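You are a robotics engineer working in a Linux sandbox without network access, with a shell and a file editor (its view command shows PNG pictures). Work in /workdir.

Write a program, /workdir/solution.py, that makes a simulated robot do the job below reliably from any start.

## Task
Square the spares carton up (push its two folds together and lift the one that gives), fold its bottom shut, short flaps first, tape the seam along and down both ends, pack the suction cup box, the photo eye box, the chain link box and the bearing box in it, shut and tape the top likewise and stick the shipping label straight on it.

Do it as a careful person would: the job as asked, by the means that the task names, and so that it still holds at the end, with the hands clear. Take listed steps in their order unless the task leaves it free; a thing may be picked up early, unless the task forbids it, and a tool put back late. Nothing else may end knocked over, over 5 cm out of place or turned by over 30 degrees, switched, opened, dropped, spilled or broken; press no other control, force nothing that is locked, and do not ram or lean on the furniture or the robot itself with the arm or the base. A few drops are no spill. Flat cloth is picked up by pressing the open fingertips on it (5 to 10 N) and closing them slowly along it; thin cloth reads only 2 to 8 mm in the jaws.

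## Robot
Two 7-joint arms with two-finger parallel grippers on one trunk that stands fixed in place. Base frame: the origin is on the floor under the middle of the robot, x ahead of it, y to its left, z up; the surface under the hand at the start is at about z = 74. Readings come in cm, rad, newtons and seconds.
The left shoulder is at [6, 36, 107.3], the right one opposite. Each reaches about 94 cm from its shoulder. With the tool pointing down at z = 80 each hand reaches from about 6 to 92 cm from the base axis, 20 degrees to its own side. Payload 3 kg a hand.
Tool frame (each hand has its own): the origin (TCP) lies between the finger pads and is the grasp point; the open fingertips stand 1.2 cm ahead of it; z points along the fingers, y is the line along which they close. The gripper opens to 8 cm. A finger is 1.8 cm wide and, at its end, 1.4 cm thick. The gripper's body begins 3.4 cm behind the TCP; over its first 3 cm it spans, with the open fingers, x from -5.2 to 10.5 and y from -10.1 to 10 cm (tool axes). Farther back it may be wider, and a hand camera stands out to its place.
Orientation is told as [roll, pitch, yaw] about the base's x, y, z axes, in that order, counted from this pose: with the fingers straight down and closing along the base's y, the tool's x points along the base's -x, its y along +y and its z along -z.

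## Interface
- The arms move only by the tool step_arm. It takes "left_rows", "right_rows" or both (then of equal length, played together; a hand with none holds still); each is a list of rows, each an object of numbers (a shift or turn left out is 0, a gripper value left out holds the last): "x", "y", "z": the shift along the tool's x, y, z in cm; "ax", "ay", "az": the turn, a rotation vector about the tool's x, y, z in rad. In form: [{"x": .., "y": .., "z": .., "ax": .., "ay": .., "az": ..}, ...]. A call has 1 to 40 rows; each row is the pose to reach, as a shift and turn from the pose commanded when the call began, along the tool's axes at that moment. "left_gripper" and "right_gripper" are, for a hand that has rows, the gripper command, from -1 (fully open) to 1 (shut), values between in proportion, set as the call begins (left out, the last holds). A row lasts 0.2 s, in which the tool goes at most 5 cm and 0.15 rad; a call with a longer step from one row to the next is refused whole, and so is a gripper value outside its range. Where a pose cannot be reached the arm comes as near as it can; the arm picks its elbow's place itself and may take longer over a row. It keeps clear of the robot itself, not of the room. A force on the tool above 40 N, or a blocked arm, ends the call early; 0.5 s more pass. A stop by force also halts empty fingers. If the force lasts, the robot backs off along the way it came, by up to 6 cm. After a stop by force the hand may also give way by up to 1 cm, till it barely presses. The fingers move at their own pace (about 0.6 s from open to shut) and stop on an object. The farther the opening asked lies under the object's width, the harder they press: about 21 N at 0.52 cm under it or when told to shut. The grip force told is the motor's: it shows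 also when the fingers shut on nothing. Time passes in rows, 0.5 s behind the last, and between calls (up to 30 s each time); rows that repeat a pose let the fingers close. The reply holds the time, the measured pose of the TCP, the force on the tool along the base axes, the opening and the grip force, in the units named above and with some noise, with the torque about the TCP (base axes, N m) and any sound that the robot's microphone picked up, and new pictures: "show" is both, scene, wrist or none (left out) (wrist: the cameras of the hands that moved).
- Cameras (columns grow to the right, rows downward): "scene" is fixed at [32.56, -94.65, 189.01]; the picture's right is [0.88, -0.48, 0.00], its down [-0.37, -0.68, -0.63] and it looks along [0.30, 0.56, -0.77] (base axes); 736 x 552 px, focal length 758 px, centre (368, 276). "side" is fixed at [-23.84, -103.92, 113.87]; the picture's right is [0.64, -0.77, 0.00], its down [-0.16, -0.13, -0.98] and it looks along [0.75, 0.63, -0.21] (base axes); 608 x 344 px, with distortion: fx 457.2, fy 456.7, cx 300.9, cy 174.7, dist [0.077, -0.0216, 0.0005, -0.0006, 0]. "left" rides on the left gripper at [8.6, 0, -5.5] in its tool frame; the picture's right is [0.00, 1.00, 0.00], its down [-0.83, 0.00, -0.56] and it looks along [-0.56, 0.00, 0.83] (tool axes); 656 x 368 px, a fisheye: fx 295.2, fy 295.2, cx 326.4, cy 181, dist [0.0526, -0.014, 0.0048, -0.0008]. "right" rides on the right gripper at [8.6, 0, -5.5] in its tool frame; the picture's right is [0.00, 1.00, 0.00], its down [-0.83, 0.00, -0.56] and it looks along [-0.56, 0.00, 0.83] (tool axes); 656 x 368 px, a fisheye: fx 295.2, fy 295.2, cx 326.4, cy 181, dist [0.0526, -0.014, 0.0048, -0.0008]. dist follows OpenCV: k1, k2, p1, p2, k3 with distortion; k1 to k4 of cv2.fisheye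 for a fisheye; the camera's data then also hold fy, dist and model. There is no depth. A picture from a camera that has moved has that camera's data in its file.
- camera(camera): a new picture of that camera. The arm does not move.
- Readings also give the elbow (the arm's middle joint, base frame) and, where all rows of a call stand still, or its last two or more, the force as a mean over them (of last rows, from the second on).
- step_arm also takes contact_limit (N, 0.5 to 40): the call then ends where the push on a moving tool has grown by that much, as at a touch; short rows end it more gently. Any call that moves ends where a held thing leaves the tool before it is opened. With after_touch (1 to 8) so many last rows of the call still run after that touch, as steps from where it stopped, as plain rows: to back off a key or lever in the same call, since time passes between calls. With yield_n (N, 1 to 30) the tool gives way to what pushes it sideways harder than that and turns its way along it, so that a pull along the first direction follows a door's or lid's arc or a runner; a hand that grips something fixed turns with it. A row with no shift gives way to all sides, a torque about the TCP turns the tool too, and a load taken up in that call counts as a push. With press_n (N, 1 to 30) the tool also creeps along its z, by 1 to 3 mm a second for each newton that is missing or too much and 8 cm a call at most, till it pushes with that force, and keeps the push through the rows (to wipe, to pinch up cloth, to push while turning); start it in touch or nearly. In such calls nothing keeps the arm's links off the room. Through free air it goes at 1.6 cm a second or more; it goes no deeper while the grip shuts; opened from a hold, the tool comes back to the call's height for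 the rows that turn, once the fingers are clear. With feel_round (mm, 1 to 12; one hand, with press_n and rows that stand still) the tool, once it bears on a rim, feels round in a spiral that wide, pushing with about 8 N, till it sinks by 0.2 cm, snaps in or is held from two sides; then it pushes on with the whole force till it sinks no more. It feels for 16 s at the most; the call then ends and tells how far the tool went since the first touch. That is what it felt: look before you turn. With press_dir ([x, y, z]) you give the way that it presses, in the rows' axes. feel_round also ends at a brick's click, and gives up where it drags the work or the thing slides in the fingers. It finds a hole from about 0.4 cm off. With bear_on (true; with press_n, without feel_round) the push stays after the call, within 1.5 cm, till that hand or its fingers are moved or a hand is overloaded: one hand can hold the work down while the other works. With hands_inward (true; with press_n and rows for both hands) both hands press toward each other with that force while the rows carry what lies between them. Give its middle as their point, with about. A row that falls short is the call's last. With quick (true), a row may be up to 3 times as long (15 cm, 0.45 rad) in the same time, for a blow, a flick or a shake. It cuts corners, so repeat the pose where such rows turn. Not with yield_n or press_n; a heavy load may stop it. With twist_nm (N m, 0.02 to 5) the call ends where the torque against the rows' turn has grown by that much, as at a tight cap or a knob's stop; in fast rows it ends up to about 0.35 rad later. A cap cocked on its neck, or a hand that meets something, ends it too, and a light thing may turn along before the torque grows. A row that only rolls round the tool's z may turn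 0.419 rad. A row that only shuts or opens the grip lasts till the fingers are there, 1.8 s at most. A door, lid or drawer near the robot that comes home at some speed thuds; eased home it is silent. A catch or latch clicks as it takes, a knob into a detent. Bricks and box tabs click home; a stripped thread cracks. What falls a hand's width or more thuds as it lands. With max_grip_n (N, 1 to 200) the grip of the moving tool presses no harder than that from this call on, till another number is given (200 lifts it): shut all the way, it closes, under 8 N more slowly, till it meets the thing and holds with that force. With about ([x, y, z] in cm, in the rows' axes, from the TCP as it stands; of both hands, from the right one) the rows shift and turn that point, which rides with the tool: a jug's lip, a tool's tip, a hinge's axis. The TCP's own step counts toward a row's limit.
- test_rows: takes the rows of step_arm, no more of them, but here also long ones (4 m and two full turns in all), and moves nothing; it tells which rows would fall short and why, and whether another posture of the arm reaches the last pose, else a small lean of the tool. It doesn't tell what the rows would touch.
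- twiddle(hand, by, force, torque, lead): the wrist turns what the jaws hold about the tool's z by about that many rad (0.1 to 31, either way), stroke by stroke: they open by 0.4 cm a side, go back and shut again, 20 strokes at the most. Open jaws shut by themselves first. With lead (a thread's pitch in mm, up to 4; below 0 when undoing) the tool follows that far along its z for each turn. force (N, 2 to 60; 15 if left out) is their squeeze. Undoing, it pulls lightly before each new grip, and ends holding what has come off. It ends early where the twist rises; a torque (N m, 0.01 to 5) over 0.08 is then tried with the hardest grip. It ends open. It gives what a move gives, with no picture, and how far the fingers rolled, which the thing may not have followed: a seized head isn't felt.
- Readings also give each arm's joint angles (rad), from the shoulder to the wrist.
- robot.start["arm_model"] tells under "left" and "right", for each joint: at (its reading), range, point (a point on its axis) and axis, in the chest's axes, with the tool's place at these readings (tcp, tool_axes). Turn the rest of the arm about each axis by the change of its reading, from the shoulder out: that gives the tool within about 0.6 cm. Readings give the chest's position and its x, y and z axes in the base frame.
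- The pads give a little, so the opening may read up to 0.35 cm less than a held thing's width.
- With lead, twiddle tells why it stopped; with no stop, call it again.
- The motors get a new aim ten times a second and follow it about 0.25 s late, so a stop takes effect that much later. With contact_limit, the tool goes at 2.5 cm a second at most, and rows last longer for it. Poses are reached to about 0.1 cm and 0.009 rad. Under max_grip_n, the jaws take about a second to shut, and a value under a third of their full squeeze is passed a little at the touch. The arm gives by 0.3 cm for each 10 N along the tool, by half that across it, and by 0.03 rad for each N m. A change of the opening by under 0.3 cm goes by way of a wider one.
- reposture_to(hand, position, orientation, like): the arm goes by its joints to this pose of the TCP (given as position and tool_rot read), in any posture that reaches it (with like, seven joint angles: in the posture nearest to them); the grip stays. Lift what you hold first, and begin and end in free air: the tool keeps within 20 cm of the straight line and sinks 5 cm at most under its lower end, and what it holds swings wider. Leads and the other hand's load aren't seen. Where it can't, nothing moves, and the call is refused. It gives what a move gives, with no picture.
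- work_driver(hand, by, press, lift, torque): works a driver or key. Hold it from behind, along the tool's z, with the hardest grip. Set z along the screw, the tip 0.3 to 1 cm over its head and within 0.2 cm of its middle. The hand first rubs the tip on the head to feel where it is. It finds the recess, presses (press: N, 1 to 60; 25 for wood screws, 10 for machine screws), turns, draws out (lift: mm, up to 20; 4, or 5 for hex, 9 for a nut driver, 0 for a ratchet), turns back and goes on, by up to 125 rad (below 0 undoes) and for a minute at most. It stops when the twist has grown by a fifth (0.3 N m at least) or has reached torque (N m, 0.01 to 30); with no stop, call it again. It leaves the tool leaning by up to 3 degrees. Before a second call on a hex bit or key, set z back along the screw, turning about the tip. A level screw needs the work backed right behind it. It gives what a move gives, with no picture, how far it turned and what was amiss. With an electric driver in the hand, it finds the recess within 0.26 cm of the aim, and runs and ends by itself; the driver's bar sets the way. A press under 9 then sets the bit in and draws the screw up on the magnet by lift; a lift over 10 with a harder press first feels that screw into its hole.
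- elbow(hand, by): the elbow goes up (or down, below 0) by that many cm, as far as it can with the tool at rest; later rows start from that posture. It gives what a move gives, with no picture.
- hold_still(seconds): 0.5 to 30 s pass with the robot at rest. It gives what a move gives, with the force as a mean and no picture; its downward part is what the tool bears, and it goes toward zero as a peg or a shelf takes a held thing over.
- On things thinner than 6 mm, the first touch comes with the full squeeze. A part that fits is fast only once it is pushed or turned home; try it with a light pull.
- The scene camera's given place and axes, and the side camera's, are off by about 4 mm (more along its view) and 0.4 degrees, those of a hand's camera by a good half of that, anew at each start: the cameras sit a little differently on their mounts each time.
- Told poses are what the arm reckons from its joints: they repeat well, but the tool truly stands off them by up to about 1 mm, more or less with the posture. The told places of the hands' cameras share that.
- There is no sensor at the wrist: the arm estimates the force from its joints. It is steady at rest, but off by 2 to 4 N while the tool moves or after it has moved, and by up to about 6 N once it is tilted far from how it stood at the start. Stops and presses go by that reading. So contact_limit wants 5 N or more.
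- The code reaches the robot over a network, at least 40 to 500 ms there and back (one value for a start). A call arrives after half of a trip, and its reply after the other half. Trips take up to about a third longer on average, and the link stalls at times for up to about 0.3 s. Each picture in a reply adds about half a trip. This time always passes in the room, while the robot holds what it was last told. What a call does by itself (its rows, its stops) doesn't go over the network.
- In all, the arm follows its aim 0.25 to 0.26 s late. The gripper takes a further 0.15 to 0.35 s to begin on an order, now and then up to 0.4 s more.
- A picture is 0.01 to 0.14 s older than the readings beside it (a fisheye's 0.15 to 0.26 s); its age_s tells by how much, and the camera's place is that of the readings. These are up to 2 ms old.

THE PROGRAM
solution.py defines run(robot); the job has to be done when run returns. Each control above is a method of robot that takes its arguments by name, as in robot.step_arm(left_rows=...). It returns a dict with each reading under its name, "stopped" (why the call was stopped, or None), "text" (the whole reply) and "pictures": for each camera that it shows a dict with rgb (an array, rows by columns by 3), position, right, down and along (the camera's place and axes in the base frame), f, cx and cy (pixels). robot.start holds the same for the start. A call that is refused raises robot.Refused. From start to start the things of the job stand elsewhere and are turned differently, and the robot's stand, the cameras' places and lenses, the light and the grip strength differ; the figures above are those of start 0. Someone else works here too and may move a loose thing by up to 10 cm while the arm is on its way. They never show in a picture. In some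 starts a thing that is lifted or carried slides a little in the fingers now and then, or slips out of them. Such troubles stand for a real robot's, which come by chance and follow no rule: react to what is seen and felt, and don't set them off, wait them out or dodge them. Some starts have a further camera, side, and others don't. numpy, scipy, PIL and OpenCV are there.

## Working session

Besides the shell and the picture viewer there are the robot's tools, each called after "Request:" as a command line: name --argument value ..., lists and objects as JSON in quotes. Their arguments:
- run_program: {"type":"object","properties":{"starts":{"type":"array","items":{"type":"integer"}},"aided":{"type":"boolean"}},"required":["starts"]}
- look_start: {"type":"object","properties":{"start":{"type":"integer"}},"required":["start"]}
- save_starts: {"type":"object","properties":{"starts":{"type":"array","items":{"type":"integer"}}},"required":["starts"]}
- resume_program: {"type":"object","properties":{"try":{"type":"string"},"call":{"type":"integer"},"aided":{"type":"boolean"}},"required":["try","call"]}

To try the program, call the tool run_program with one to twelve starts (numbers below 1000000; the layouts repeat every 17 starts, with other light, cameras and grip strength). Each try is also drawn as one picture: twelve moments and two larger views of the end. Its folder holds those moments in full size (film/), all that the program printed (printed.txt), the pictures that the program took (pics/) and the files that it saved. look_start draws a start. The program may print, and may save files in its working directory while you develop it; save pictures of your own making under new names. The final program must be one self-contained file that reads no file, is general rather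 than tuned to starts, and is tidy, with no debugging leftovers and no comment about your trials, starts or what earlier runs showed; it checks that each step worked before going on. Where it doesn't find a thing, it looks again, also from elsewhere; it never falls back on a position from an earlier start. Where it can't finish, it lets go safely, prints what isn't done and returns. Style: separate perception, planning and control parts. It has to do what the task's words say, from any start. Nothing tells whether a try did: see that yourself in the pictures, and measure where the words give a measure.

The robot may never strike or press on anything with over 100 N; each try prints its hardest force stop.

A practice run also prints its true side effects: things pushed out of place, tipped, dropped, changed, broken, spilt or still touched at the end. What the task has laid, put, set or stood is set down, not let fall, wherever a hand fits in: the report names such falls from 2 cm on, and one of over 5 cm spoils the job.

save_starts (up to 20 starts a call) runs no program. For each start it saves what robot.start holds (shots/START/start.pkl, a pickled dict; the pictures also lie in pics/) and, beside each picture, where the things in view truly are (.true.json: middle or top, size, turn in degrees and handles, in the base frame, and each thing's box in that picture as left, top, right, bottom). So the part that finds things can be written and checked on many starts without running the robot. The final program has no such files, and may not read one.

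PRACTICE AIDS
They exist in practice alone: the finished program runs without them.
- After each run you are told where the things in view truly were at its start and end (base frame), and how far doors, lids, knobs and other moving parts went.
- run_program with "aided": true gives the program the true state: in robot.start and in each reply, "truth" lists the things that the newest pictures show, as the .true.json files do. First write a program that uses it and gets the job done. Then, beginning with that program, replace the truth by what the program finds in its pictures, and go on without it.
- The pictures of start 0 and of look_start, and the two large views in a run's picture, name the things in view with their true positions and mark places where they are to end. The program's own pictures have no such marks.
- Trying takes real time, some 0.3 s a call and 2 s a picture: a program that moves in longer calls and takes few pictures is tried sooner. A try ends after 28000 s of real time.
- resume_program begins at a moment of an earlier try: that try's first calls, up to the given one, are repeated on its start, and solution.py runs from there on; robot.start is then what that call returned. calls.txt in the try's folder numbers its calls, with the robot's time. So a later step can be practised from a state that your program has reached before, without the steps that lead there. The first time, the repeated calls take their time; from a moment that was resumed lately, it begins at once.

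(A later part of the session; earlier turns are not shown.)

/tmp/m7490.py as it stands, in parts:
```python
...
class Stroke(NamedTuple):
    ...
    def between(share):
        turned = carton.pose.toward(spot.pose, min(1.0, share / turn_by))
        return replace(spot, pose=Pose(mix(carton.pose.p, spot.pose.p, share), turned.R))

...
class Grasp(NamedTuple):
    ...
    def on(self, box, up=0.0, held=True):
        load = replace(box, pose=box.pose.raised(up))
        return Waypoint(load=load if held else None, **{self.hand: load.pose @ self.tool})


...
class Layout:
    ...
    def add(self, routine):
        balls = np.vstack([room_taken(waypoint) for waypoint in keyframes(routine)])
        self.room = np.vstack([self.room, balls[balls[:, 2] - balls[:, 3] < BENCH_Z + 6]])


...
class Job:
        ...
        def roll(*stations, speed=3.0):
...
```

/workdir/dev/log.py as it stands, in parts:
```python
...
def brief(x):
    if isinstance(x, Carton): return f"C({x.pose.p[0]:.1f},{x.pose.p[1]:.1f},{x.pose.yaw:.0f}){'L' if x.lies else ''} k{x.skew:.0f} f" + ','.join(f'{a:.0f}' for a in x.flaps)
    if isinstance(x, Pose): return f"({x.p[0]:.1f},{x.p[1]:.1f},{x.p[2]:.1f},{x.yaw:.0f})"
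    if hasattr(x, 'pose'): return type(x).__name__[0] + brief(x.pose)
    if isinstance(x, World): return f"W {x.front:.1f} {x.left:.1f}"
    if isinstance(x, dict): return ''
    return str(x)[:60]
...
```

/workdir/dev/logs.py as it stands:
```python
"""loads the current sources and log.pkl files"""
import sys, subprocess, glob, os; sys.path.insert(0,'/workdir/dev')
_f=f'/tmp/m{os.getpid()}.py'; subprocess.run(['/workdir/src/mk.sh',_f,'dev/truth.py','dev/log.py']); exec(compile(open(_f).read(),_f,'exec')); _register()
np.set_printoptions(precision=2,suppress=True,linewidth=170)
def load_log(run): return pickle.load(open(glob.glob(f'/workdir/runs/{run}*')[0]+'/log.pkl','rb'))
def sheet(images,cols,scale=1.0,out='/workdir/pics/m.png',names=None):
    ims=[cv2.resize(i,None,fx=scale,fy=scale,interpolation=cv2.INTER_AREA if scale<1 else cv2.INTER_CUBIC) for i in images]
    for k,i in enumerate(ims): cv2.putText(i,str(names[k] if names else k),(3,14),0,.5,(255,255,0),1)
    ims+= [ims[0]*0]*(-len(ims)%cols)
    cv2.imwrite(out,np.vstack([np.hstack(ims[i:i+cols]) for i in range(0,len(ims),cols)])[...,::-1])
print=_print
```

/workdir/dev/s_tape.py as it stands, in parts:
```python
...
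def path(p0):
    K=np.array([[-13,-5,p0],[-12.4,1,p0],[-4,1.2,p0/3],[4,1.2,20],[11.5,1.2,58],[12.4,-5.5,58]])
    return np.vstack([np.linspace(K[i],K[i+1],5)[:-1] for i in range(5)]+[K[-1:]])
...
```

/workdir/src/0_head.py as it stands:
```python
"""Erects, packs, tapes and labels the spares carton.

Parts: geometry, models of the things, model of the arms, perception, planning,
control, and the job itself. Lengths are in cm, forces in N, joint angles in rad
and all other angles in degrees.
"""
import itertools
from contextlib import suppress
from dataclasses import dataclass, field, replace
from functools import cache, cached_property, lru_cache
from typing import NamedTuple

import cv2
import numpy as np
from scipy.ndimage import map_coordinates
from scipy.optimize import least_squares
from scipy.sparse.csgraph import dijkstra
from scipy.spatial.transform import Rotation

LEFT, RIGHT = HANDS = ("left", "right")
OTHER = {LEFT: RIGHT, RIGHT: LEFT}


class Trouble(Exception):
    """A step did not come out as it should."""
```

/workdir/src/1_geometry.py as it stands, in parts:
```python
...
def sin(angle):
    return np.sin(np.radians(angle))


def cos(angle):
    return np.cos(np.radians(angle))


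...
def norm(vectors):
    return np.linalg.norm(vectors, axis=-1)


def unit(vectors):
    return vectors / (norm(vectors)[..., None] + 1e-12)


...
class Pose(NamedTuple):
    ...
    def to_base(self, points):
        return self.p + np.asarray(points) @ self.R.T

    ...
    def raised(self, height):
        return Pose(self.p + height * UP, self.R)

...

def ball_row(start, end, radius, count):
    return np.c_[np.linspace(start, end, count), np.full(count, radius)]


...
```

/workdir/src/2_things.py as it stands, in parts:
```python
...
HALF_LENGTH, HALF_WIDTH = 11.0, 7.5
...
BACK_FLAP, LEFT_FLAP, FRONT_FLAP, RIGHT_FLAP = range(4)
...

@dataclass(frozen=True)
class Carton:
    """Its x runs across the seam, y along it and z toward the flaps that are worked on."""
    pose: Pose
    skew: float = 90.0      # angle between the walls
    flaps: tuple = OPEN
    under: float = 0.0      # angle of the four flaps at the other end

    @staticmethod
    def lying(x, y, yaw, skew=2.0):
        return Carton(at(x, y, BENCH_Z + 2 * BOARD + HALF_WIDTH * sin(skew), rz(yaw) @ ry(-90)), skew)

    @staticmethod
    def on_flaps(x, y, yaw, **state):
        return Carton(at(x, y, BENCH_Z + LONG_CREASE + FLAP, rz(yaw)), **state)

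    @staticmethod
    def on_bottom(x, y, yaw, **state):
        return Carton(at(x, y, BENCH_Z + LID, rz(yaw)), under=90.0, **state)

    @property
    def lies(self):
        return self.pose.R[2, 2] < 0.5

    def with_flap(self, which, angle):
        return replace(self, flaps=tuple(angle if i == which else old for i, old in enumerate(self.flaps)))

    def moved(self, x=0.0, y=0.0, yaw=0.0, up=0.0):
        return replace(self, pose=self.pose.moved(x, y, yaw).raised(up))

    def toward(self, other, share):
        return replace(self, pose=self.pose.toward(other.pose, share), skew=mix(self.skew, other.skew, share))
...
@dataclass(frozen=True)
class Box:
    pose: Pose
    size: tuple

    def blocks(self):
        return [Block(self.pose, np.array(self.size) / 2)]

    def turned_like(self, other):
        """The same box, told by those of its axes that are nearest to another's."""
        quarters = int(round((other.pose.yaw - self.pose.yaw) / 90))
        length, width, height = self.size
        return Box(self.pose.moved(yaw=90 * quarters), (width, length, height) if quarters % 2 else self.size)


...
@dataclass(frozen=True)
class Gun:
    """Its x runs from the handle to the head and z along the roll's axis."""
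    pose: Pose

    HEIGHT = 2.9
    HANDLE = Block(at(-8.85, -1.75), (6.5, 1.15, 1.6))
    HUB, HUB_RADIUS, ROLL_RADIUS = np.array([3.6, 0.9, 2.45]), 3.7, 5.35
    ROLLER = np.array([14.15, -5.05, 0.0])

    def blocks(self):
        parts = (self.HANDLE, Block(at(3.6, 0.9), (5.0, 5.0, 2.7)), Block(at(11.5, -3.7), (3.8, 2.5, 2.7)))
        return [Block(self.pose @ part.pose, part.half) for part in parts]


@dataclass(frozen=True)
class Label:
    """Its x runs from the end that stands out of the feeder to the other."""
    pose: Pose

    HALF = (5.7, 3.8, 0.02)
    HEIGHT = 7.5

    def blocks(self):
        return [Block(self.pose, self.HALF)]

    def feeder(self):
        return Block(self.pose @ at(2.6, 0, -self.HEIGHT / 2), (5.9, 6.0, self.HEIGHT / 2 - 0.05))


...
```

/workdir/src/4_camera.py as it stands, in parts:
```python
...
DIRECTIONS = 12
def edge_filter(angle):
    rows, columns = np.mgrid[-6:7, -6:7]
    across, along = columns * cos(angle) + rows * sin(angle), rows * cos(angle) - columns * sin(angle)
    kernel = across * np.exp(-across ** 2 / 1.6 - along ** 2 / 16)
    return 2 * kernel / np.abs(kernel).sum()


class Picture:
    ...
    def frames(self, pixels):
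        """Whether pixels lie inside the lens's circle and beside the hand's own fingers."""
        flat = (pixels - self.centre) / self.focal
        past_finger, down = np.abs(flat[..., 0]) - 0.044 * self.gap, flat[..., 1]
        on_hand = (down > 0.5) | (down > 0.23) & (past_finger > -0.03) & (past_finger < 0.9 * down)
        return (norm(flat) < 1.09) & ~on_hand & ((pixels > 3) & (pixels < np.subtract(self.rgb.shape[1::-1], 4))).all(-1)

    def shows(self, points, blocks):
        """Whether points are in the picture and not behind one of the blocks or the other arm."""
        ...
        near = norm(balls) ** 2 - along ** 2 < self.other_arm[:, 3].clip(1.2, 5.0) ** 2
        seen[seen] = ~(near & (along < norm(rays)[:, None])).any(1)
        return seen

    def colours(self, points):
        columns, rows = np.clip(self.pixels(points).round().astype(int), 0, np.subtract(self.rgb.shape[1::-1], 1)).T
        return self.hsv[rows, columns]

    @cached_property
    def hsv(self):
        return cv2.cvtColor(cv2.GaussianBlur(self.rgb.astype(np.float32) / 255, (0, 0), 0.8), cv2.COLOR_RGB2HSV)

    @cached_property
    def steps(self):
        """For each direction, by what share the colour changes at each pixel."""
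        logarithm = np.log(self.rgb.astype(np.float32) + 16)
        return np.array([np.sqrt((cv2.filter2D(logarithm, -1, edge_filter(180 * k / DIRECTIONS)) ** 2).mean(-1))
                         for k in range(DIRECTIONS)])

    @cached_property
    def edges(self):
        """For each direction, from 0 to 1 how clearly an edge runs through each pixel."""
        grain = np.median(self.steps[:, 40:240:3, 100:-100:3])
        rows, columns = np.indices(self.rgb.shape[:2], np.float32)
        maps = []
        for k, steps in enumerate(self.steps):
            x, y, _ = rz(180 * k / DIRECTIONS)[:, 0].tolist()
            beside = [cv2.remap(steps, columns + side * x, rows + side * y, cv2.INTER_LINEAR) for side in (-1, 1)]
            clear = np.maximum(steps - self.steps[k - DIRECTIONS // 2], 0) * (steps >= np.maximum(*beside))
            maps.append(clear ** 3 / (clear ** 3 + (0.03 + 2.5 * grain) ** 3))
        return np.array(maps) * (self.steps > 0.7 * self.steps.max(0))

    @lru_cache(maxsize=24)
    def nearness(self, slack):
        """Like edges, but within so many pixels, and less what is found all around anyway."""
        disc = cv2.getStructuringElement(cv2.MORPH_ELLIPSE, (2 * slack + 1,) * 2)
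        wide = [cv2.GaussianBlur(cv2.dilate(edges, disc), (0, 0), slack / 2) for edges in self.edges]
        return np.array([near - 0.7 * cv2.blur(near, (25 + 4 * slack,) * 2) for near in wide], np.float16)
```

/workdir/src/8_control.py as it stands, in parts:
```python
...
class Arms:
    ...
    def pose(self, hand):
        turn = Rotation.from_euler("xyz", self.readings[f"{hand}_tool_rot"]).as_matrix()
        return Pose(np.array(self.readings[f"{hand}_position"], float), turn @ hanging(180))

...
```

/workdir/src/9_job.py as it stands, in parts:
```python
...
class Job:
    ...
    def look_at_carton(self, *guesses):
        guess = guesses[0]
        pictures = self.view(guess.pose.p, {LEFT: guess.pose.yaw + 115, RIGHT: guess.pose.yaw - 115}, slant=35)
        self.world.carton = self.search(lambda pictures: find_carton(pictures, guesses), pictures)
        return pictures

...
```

View /workdir/pics/m.png

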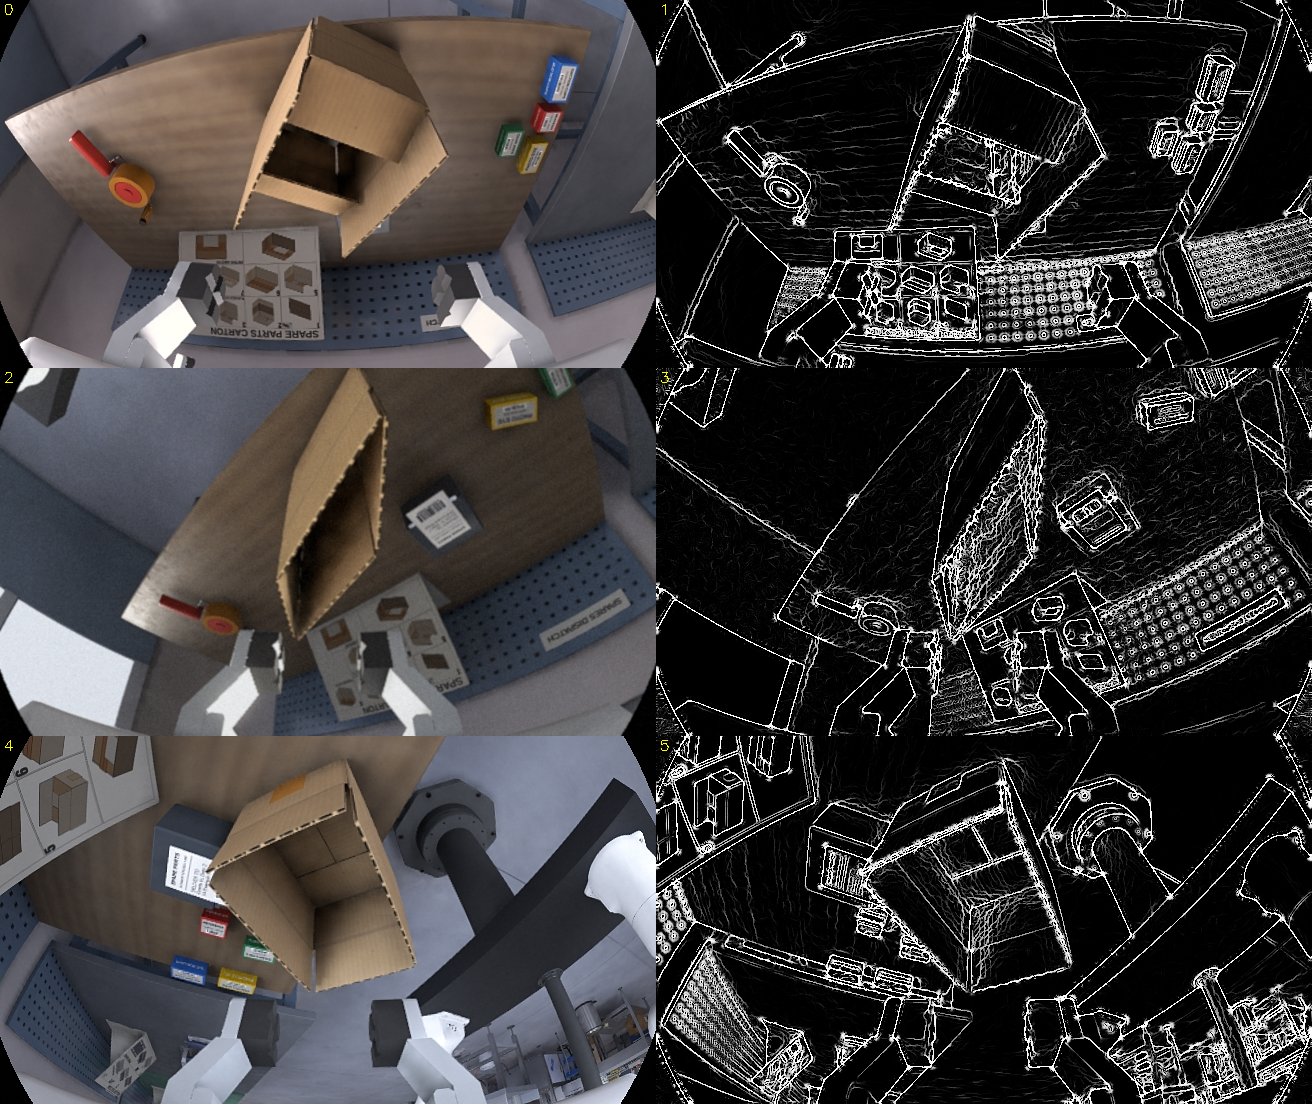

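```bash
cd /workdir; python3 - <<'E'
import sys; sys.path.insert(0,'dev'); from sub import *
between('src/4_camera.py',"    @cached_property\n    def steps","    @lru_cache",'''    @cached_property
    def edges(self):
        """For each direction, from 0 to 1 how clearly an edge runs through each pixel."""
        detail = np.log(self.rgb.astype(np.float32) + 16)
        detail -= cv2.GaussianBlur(detail, (0, 0), 5)
        angles = np.arange(DIRECTIONS) * 180 / DIRECTIONS
        steps = np.array([np.sqrt((cv2.filter2D(detail, -1, edge_filter(angle)) ** 2).mean(-1)) for angle in angles])
        faint = 0.025 + 2.5 * np.median(steps[:, 40:240:3, 100:-100:3])
        rows, columns = np.indices(self.rgb.shape[:2], np.float32)
        clear = np.maximum(steps - np.roll(steps, DIRECTIONS // 2, 0), 0) * (steps > 0.7 * steps.max(0))
        for step, kept, angle in zip(steps, clear, angles):
            x, y = float(cos(angle)), float(sin(angle))
            for side in (-1, 1):
                kept *= step >= cv2.remap(step, columns + side * x, rows + side * y, cv2.INTER_LINEAR)
        return clear ** 3 / (clear ** 3 + faint ** 3)

    def remounted(self, mounting):
        other = copy(self)
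        other.pose, other.edges = self.told @ mounting, self.edges
        return other

''')
sub('src/0_head.py',"from dataclasses","from copy import copy\nfrom dataclasses")
sub('src/1_geometry.py','''def ball_row(start''','''def pieces_of(line):
    """A line through some points as its pieces, each a start and an end."""
    return np.stack([line[:-1], line[1:]], 1)


@cache
def cuboid_edges(half):
    corners = {tuple(corner * (np.array(half) > 0.1)) for corner in np.array(list(itertools.product((-1, 1), repeat=3))) * half}
    pairs = [pair for pair in np.array(list(itertools.combinations(sorted(corners), 2))) if (pair[0] != pair[1]).sum() == 1]
    return np.vstack([pieces_of(np.linspace(start, end, 1 + round(norm(end - start) / 1.1))) for start, end in pairs])


def circle(middle, radius):
    angles = np.linspace(0, 360, max(13, round(7 * radius)))
    return pieces_of(middle + radius * np.c_[cos(angles), sin(angles), 0 * angles])


def ball_row(start''')
sub('src/2_things.py','''@dataclass(frozen=True)
class Carton:
    """Its x runs across the seam, y along it and z toward the flaps that are worked on."""
    pose: Pose
''','''@dataclass(frozen=True)
class Thing:
    pose: Pose

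    def moved(self, x=0.0, y=0.0, yaw=0.0, up=0.0):
        return replace(self, pose=self.pose.moved(x, y, yaw).raised(up))

    def blocks(self):
        """The room that it takes."""
        raise NotImplementedError

    def solids(self):
        """What cannot be seen through."""
        return self.blocks()

    def outline(self):
        """Pieces of the edges that show in a picture."""
        return np.vstack([block.pose.to_base(cuboid_edges(tuple(block.half))) for block in self.blocks()])


@dataclass(frozen=True)
class Carton(Thing):
    """Its x runs across the seam, y along it and z toward the flaps that are worked on."""
''')
sub('src/2_things.py','''    def moved(self, x=0.0, y=0.0, yaw=0.0, up=0.0):
        return replace(self, pose=self.pose.moved(x, y, yaw).raised(up))

    def toward''','''    def with_skew(self, skew):
        skew = np.clip(skew, 2, 150)
        return replace(self, skew=skew).moved(up=self.lies * HALF_WIDTH * (sin(skew) - sin(self.skew)))

    def toward''')
sub('src/2_things.py',"class Box:\n    pose: Pose\n","class Box(Thing):\n")
sub('src/2_things.py','''class Gun:
    """Its x runs from the handle to the head and z along the roll's axis."""
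    pose: Pose

''','''class Gun(Thing):
    """Its x runs from the handle to the head and z along the roll's axis."""
''')
sub('src/2_things.py','''class Label:
    """Its x runs from the end that stands out of the feeder to the other."""
    pose: Pose

''','''class Label(Thing):
    """Its x runs from the end that stands out of the feeder to the other."""
''')
E
cat > src/5a_fitting.py <<'E'


# ================================== perception: fitting a thing's model to edges

class Sighting(NamedTuple):
    """Those pieces of an outline that a picture should show."""
    picture: Picture
    which: np.ndarray
    points: np.ndarray
    pixels: np.ndarray
    normals: np.ndarray
    directions: np.ndarray

    def nearness(self, slack, shifts=np.zeros(3)):
        """How well each piece, shifted so, is met by an edge within that many cm."""
        picture = self.picture
        size = slack * picture.focal[0] / np.median(norm(self.points - picture.pose.p))
        pixels = picture.pixels(self.points + shifts[..., None, :])
        framed = picture.frames(pixels)
        columns, rows = np.moveaxis(pixels.round().astype(int), -1, 0) * framed
        return (picture.nearness(2 ** max(0, round(np.log2(size))))[self.directions, rows, columns].astype(float) - 0.1) * framed

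    def pull(self, reach):
        """The pixels on the edges near the pieces, and their weights."""
        offsets = np.linspace(-2.5, 2.5, 41) * reach
        columns, rows = (self.pixels[:, None] + offsets[:, None] * self.normals[:, None]).transpose(2, 0, 1)
        edges = map_coordinates(self.picture.edges, np.broadcast_arrays(self.directions[:, None], rows, columns), order=1)
        weights = edges * np.exp(-(offsets / reach) ** 2 / 2) + 1e-6
        return self.pixels + self.normals * (weights ** 2 @ offsets / (weights ** 2).sum(1))[:, None], np.sqrt(weights.max(1))


def sightings(pictures, thing, around=()):
    pieces, solids, found = thing.outline(), [*thing.solids(), *around], []
    points = pieces.mean(1)
    for picture in pictures:
        starts, ends = picture.pixels(pieces).transpose(1, 0, 2)
        pixels, normals = picture.pixels(points), unit(ends - starts)[:, ::-1] * (1, -1)
        directions = np.round(np.arctan2(normals[:, 1], normals[:, 0]) / np.pi * DIRECTIONS).astype(int) % DIRECTIONS
        which = np.flatnonzero(picture.shows(points, solids) & (norm(ends - starts) > 1.5))
        if len(which):
            found.append(Sighting(picture, which, points[which], pixels[which], normals[which], directions[which]))
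    return found


def agreement(pictures, thing, around=(), slack=0.25):
    """How well each piece of the outline that should show does so; pieces that fall together share one vote."""
    votes, weights = [np.zeros(1)], [np.ones(1)]
    for seen in sightings(pictures, thing, around):
        spots = cKDTree(np.c_[seen.pixels, 4 * cos(seen.directions * 360 / DIRECTIONS), 4 * sin(seen.directions * 360 / DIRECTIONS)])
        votes.append(seen.nearness(slack))
        weights.append(1 / spots.query_ball_point(spots.data, 4.5, return_length=True))
    votes, weights = np.concatenate(votes), np.concatenate(weights)
    return Agreement(votes @ weights, votes @ weights / weights.sum())


class Agreement(NamedTuple):
    total: float
    mean: float


def searched(pictures, thing, span, turn, step, around=()):
    """The thing shifted and turned, in steps, to where its outline is best met."""
    line = np.arange(-round(span / step), round(span / step) + 1) * step
    shifts = np.array([(x, y, 0) for x in line for y in line if np.hypot(x, y) <= span + step / 2])
    radius = norm((thing.outline().mean(1) - thing.pose.p)[:, :2]).mean()
    best, best_score = thing, -np.inf
    for yaw in np.linspace(-turn, turn, 1 + 2 * round(np.radians(turn) * radius / step)):
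        turned = thing.moved(yaw=yaw)
        scores = sum((seen.nearness(0.6 * step, shifts).sum(1) for seen in sightings(pictures, turned, around)), -0.01 * norm(shifts))
        if scores.max() > best_score:
            best, best_score = turned.moved(*shifts[scores.argmax(), :2]), scores.max()
    return best


def best_change(scene, spreads, around=(), reaches=(4, 3, 2, 1.5, 1.2, 1.2)):
    """The change, of about these sizes, with which scene(change) gives pictures and a thing that agree."""
    change = np.zeros(len(spreads))
    for reach in reaches:
        pictures, thing = scene(change)
        pulls = [(pictures.index(seen.picture), seen, *seen.pull(reach)) for seen in sightings(pictures, thing, around)]

        def misses(change):
            pictures, thing = scene(change)
            points = thing.outline().mean(1)
            return np.concatenate([change / spreads] + [
                weights * ((pictures[number].pixels(points[seen.which]) - goals) * seen.normals).sum(1)
                for number, seen, goals, weights in pulls])

        change = least_squares(misses, change, x_scale=spreads, loss="soft_l1", max_nfev=3).x
    return change


def refined(pictures, vary, spreads, around=()):
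    return vary(*best_change(lambda change: (pictures, vary(*change)), spreads, around))
E
cat > src/5b_finding.py <<'E'


# ============================================== perception: finding the things

ON_BENCH = (0.5, 0.5, 3.0)      # spreads of a shift and a turn


def reshaped(pictures, carton, around=()):
    """The carton with its walls and flaps at the angles that the pictures show."""
    def best(options):
        return max(options, key=lambda option: agreement(pictures, option, around, 0.4).total + 2 * (option is options[0]))

    def vary(x, y, yaw, skew, *flaps):
        return replace(carton.moved(x, y, yaw), flaps=tuple(np.add(carton.flaps, flaps))).with_skew(carton.skew + skew)

    for which in () if carton.lies else (BACK_FLAP, FRONT_FLAP, LEFT_FLAP, RIGHT_FLAP):
        carton = best([carton] + [carton.with_flap(which, angle) for angle in range(-95, 96, 5)])
    return refined(pictures, vary, ON_BENCH + (3,) * 5, around)


def find_carton(pictures, guesses, around=()):
    def fitted(guess, span, turn):
        found = searched(pictures, searched(pictures, guess, span, turn, 1.2, around), 1.2, 6, 0.4, around)
        return reshaped(pictures, found, around)

    for span, turn, enough in ((2.4, 10, 0.4), (13, 50, 0.25)):
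        found = max((fitted(guess, span, turn) for guess in guesses), key=lambda found: agreement(pictures, found, around))
        if agreement(pictures, found, around).mean > enough:
            return found
    return None
E
sed -i 's/^from scipy.spatial.transform/from scipy.spatial import cKDTree\nfrom scipy.spatial.transform/' src/0_head.py
cat >> dev/logs.py <<'E'
def drawn(p,things,scale=2,around=(),half=None):
    im=cv2.resize(p.rgb,None,fx=scale,fy=scale,interpolation=cv2.INTER_CUBIC)
    for t,c in zip(things,[(0,255,0),(255,0,255),(0,255,255),(255,255,0)]*3):
        if t is None: continue
        for s in sightings([p],t,around):
            for q in (s.pixels+.5)*scale-.5: cv2.circle(im,tuple((q*16).round().astype(int)),14,c,-1,cv2.LINE_AA,4)
    if half:
        u,v=(p.pixels(next(t for t in things if t).pose.p).clip(0,(655,367))*scale).astype(int); im=np.pad(im,((half,half),(half,half),(0,0)))[v:v+2*half,u:u+2*half]
    return im[::-1,::-1].copy()
E
cat > /tmp/t.py <<'E'
exec(open('/workdir/dev/logs.py').read())
for run in sys.argv[1:]:
  for k,(st,n,a,kw,o) in enumerate([l for l in load_log(run) if l[1]=='find_carton']):
    t=time.time(); g=[x.moved(.8,-.7,3) for x in a[1]]; c=find_carton(a[0],g); t=time.time()-t
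    A=agreement(a[0],o)
    print(run[-2:],k,brief(o),f'{A.mean:.2f}', c and f'{agreement(a[0],c).mean:.2f} d{(c.pose.p-o.pose.p)[:2]} y{c.pose.yaw-o.pose.yaw:.1f} k{c.skew-o.skew:.1f} {np.subtract(c.flaps,o.flaps).round()}',f'{t:.0f}s',flush=True)
    for p in a[0]: p.__dict__.pop('edges',0)
E
export OMP_NUM_THREADS=1; python3 /tmp/t.py 049_start2 > /tmp/a.txt & OMP_NUM_THREADS=1 python3 /tmp/t.py 049_start7; wait; cat /tmp/a.txt
```

```text
t7 0 C(64.3,-27.8,-0)L k2 f0,0,0,-0 0.43 0.44 d[-0.13 -0.26] y0.0 k0.6 [  0.  -1. -10.   0.] 2s
t7 1 C(64.3,-26.3,-0)L k32 f0,0,0,-0 0.44 0.46 d[-0.1  -0.24] y0.3 k-0.1 [-2. -1.  1. -0.] 2s
t7 2 C(66.3,-18.2,18) k30 f0,0,0,-1 0.30 0.32 d[-0.02 -0.38] y0.2 k0.7 [-3. -2.  0.  1.] 7s
t7 3 C(65.0,-13.9,59) k89 f0,-1,0,-1 0.28 0.33 d[ 0.09 -0.36] y0.1 k-0.1 [-5.  2.  2. -0.] 10s
t7 4 C(65.1,-13.8,58) k92 f-1,68,-1,68 0.32 0.35 d[ 0.11 -0.38] y-0.1 k-0.7 [-4.  0.  2. -1.] 11s
t7 5 C(65.0,-13.8,58) k90 f52,87,52,87 0.37 0.39 d[ 0.14 -0.39] y-0.3 k0.5 [-1. -1.  4.  0.] 9s
t7 6 C(66.0,-16.0,30) k90 f50,87,50,87 0.37 0.39 d[-0.06 -0.34] y-0.5 k0.7 [-1. -3.  4.  1.] 9s
t7 7 C(66.0,-16.1,30) k90 f90,90,90,90 0.30 0.27 d[-0.08 -0.27] y-0.3 k0.1 [-28.   0. -59. -45.] 8s
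t7 8 C(66.0,-15.0,5) k90 f1,-1,1,1 0.37 0.41 d[-0.1  -0.23] y-0.3 k0.1 [-3.  2.  1.  0.] 5s
t7 9 C(65.0,-7.0,57) k90 f1,-5,1,-5 0.35 0.41 d[ 0.07 -0.39] y-0.5 k-0.2 [-2.  1.  2.  2.] 4s
t7 10 C(65.0,-7.1,57) k90 f1,-5,-79,-5 0.43 0.47 d[ 0.16 -0.26] y-0.3 k-0.3 [-1.  0.  1.  2.] 4s
t7 11 C(64.9,-7.1,57) k90 f1,65,-78,67 0.41 0.47 d[ 0.22 -0.25] y-0.2 k-0.2 [-1. -0.  4. -2.] 5s
t7 12 C(64.9,-7.1,57) k90 f51,87,34,87 0.41 0.44 d[ 0.11 -0.47] y-0.0 k1.1 [-1. -1.  4. -4.] 5s
t7 13 C(66.2,-15.9,30) k90 f50,87,34,87 0.41 0.44 d[-0.06 -0.4 ] y-0.4 k0.8 [-1. -2.  3.  2.] 4s
t7 14 C(66.3,-16.1,30) k90 f90,90,90,90 0.36 0.36 d[-0.13 -0.28] y-0.2 k-0.5 [-29.   0. -59.   0.] 9s
t2 0 C(64.2,-27.5,1)L k2 f0,0,0,-0 0.45 0.47 d[ 0.12 -0.09] y-1.0 k1.4 [-0. -1. -4.  0.] 2s
t2 1 C(64.1,-26.0,1)L k31 f0,0,0,-0 0.46 0.46 d[-0.02 -0.05] y-0.2 k0.0 [-2.  0. -1. -0.] 2s
t2 2 C(70.2,-16.6,2) k27 f-0,0,0,-1 0.32 0.38 d[ 0.11 -0.15] y-1.1 k1.4 [-2. -1.  1.  3.] 7s
t2 3 C(65.0,-13.8,58) k90 f-0,-1,0,-1 0.32 0.34 d[ 0.06 -0.09] y-0.7 k0.2 [-5.  1.  1.  2.] 10s
t2 4 C(65.2,-13.8,56) k92 f-1,68,-1,67 0.35 0.37 d[ 0.05 -0.06] y-0.3 k-0.5 [-3.  0.  1. -1.] 11s
t2 5 C(65.2,-13.9,57) k90 f52,87,52,87 0.40 0.41 d[0.07 0.01] y-0.6 k0.7 [-2. -4. -1. -4.] 4s
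t2 6 C(66.0,-15.9,30) k90 f50,87,50,87 0.39 0.40 d[ 0.06 -0.08] y-0.6 k0.1 [ 0. -2.  0. -1.] 4s
t2 7 C(66.1,-16.0,30) k90 f90,90,90,90 0.44 0.44 d[ 0.03 -0.05] y-0.7 k-0.4 [-2.  1. -7.  1.] 3s
t2 8 C(66.1,-15.0,4) k91 f1,-1,1,1 0.31 0.38 d[ 0.09 -0.23] y-0.5 k0.4 [-4.  2.  1.  3.] 8s
t2 9 C(65.1,-6.9,57) k90 f1,-4,1,-5 0.37 0.40 d[ 0.1  -0.08] y-0.5 k0.3 [-4.  1.  4.  2.] 4s
t2 10 C(65.0,-7.1,57) k90 f1,-4,-77,-5 0.43 0.44 d[ 0.13 -0.02] y-0.1 k-0.3 [-2. -0.  0.  3.] 4s
t2 11 C(65.0,-7.0,57) k90 f1,65,-77,67 0.47 0.48 d[ 0.1  -0.01] y-0.4 k0.1 [-1.  0.  1. -3.] 4s
t2 12 C(65.1,-7.0,57) k90 f52,87,34,87 0.47 0.48 d[ 0.15 -0.07] y-0.3 k0.7 [-2. -3.  0. -6.] 4s
t2 13 C(66.3,-15.8,30) k90 f48,87,34,87 0.37 0.39 d[-0.   -0.26] y-0.6 k0.7 [ 1. -3. -2. -1.] 8s
t2 14 C(66.5,-15.8,30) k90 f52,87,36,87 0.45 0.47 d[ 0.07 -0.02] y-0.9 k-0.4 [-1. -2. -0.  0.] 4s
t2 15 C(66.5,-15.8,30) k90 f52,87,36,87 0.46 0.48 d[0.11 0.03] y-0.9 k-0.8 [-0. -1.  0. -3.] 4s
```

```bash
cd /workdir && wc -l src/*.py dev/*.py && ls runs | tail -20
```

```text
    27 src/0_head.py
   150 src/1_geometry.py
   169 src/2_things.py
   128 src/3_arm.py
    94 src/4_camera.py
    94 src/5a_fitting.py
    30 src/5b_finding.py
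   419 src/6_routines.py
   381 src/7_places.py
   130 src/8_control.py
   369 src/9_job.py
    19 dev/aid.py
   159 dev/base.py
    32 dev/coll.py
    78 dev/dry.py
    15 dev/e.py
    28 dev/e029.py
    25 dev/e035.py
    20 dev/e037.py
    16 dev/e038.py
    54 dev/e043.py
    41 dev/e044.py
     8 dev/end3.py
    61 dev/exp1.py
    74 dev/exp2.py
    58 dev/fake.py
    54 dev/fold.py
    40 dev/gun.py
    45 dev/ik.py
    56 dev/kin.py
     7 dev/layouts.py
    83 dev/log.py
    20 dev/logs.py
     9 dev/mkx.py
    27 dev/mont.py
    13 dev/o17.py
    34 dev/plan17.py
    28 dev/s_tape.py
    17 dev/s_tape2.py
    32 dev/s_tape3.py
    15 dev/s_tape4.py
    29 dev/s_tape5.py
     4 dev/sub.py
    14 dev/survey.py
    12 dev/t1.py
    17 dev/t2.py
    10 dev/t3.py
    15 dev/t4.py
    14 dev/t5.py
    16 dev/t6.py
    35 dev/truth.py
     7 dev/x.py
  3332 total
034_start11
035_start11
036_start11
037_start11
038_start11
039_start11
040_start11
041_start11
042_start11
043_start11
044_start11
045_start11
046_start11
047_start11
048_start11
049_start14
049_start2
049_start7
049_start9
050_start9
```

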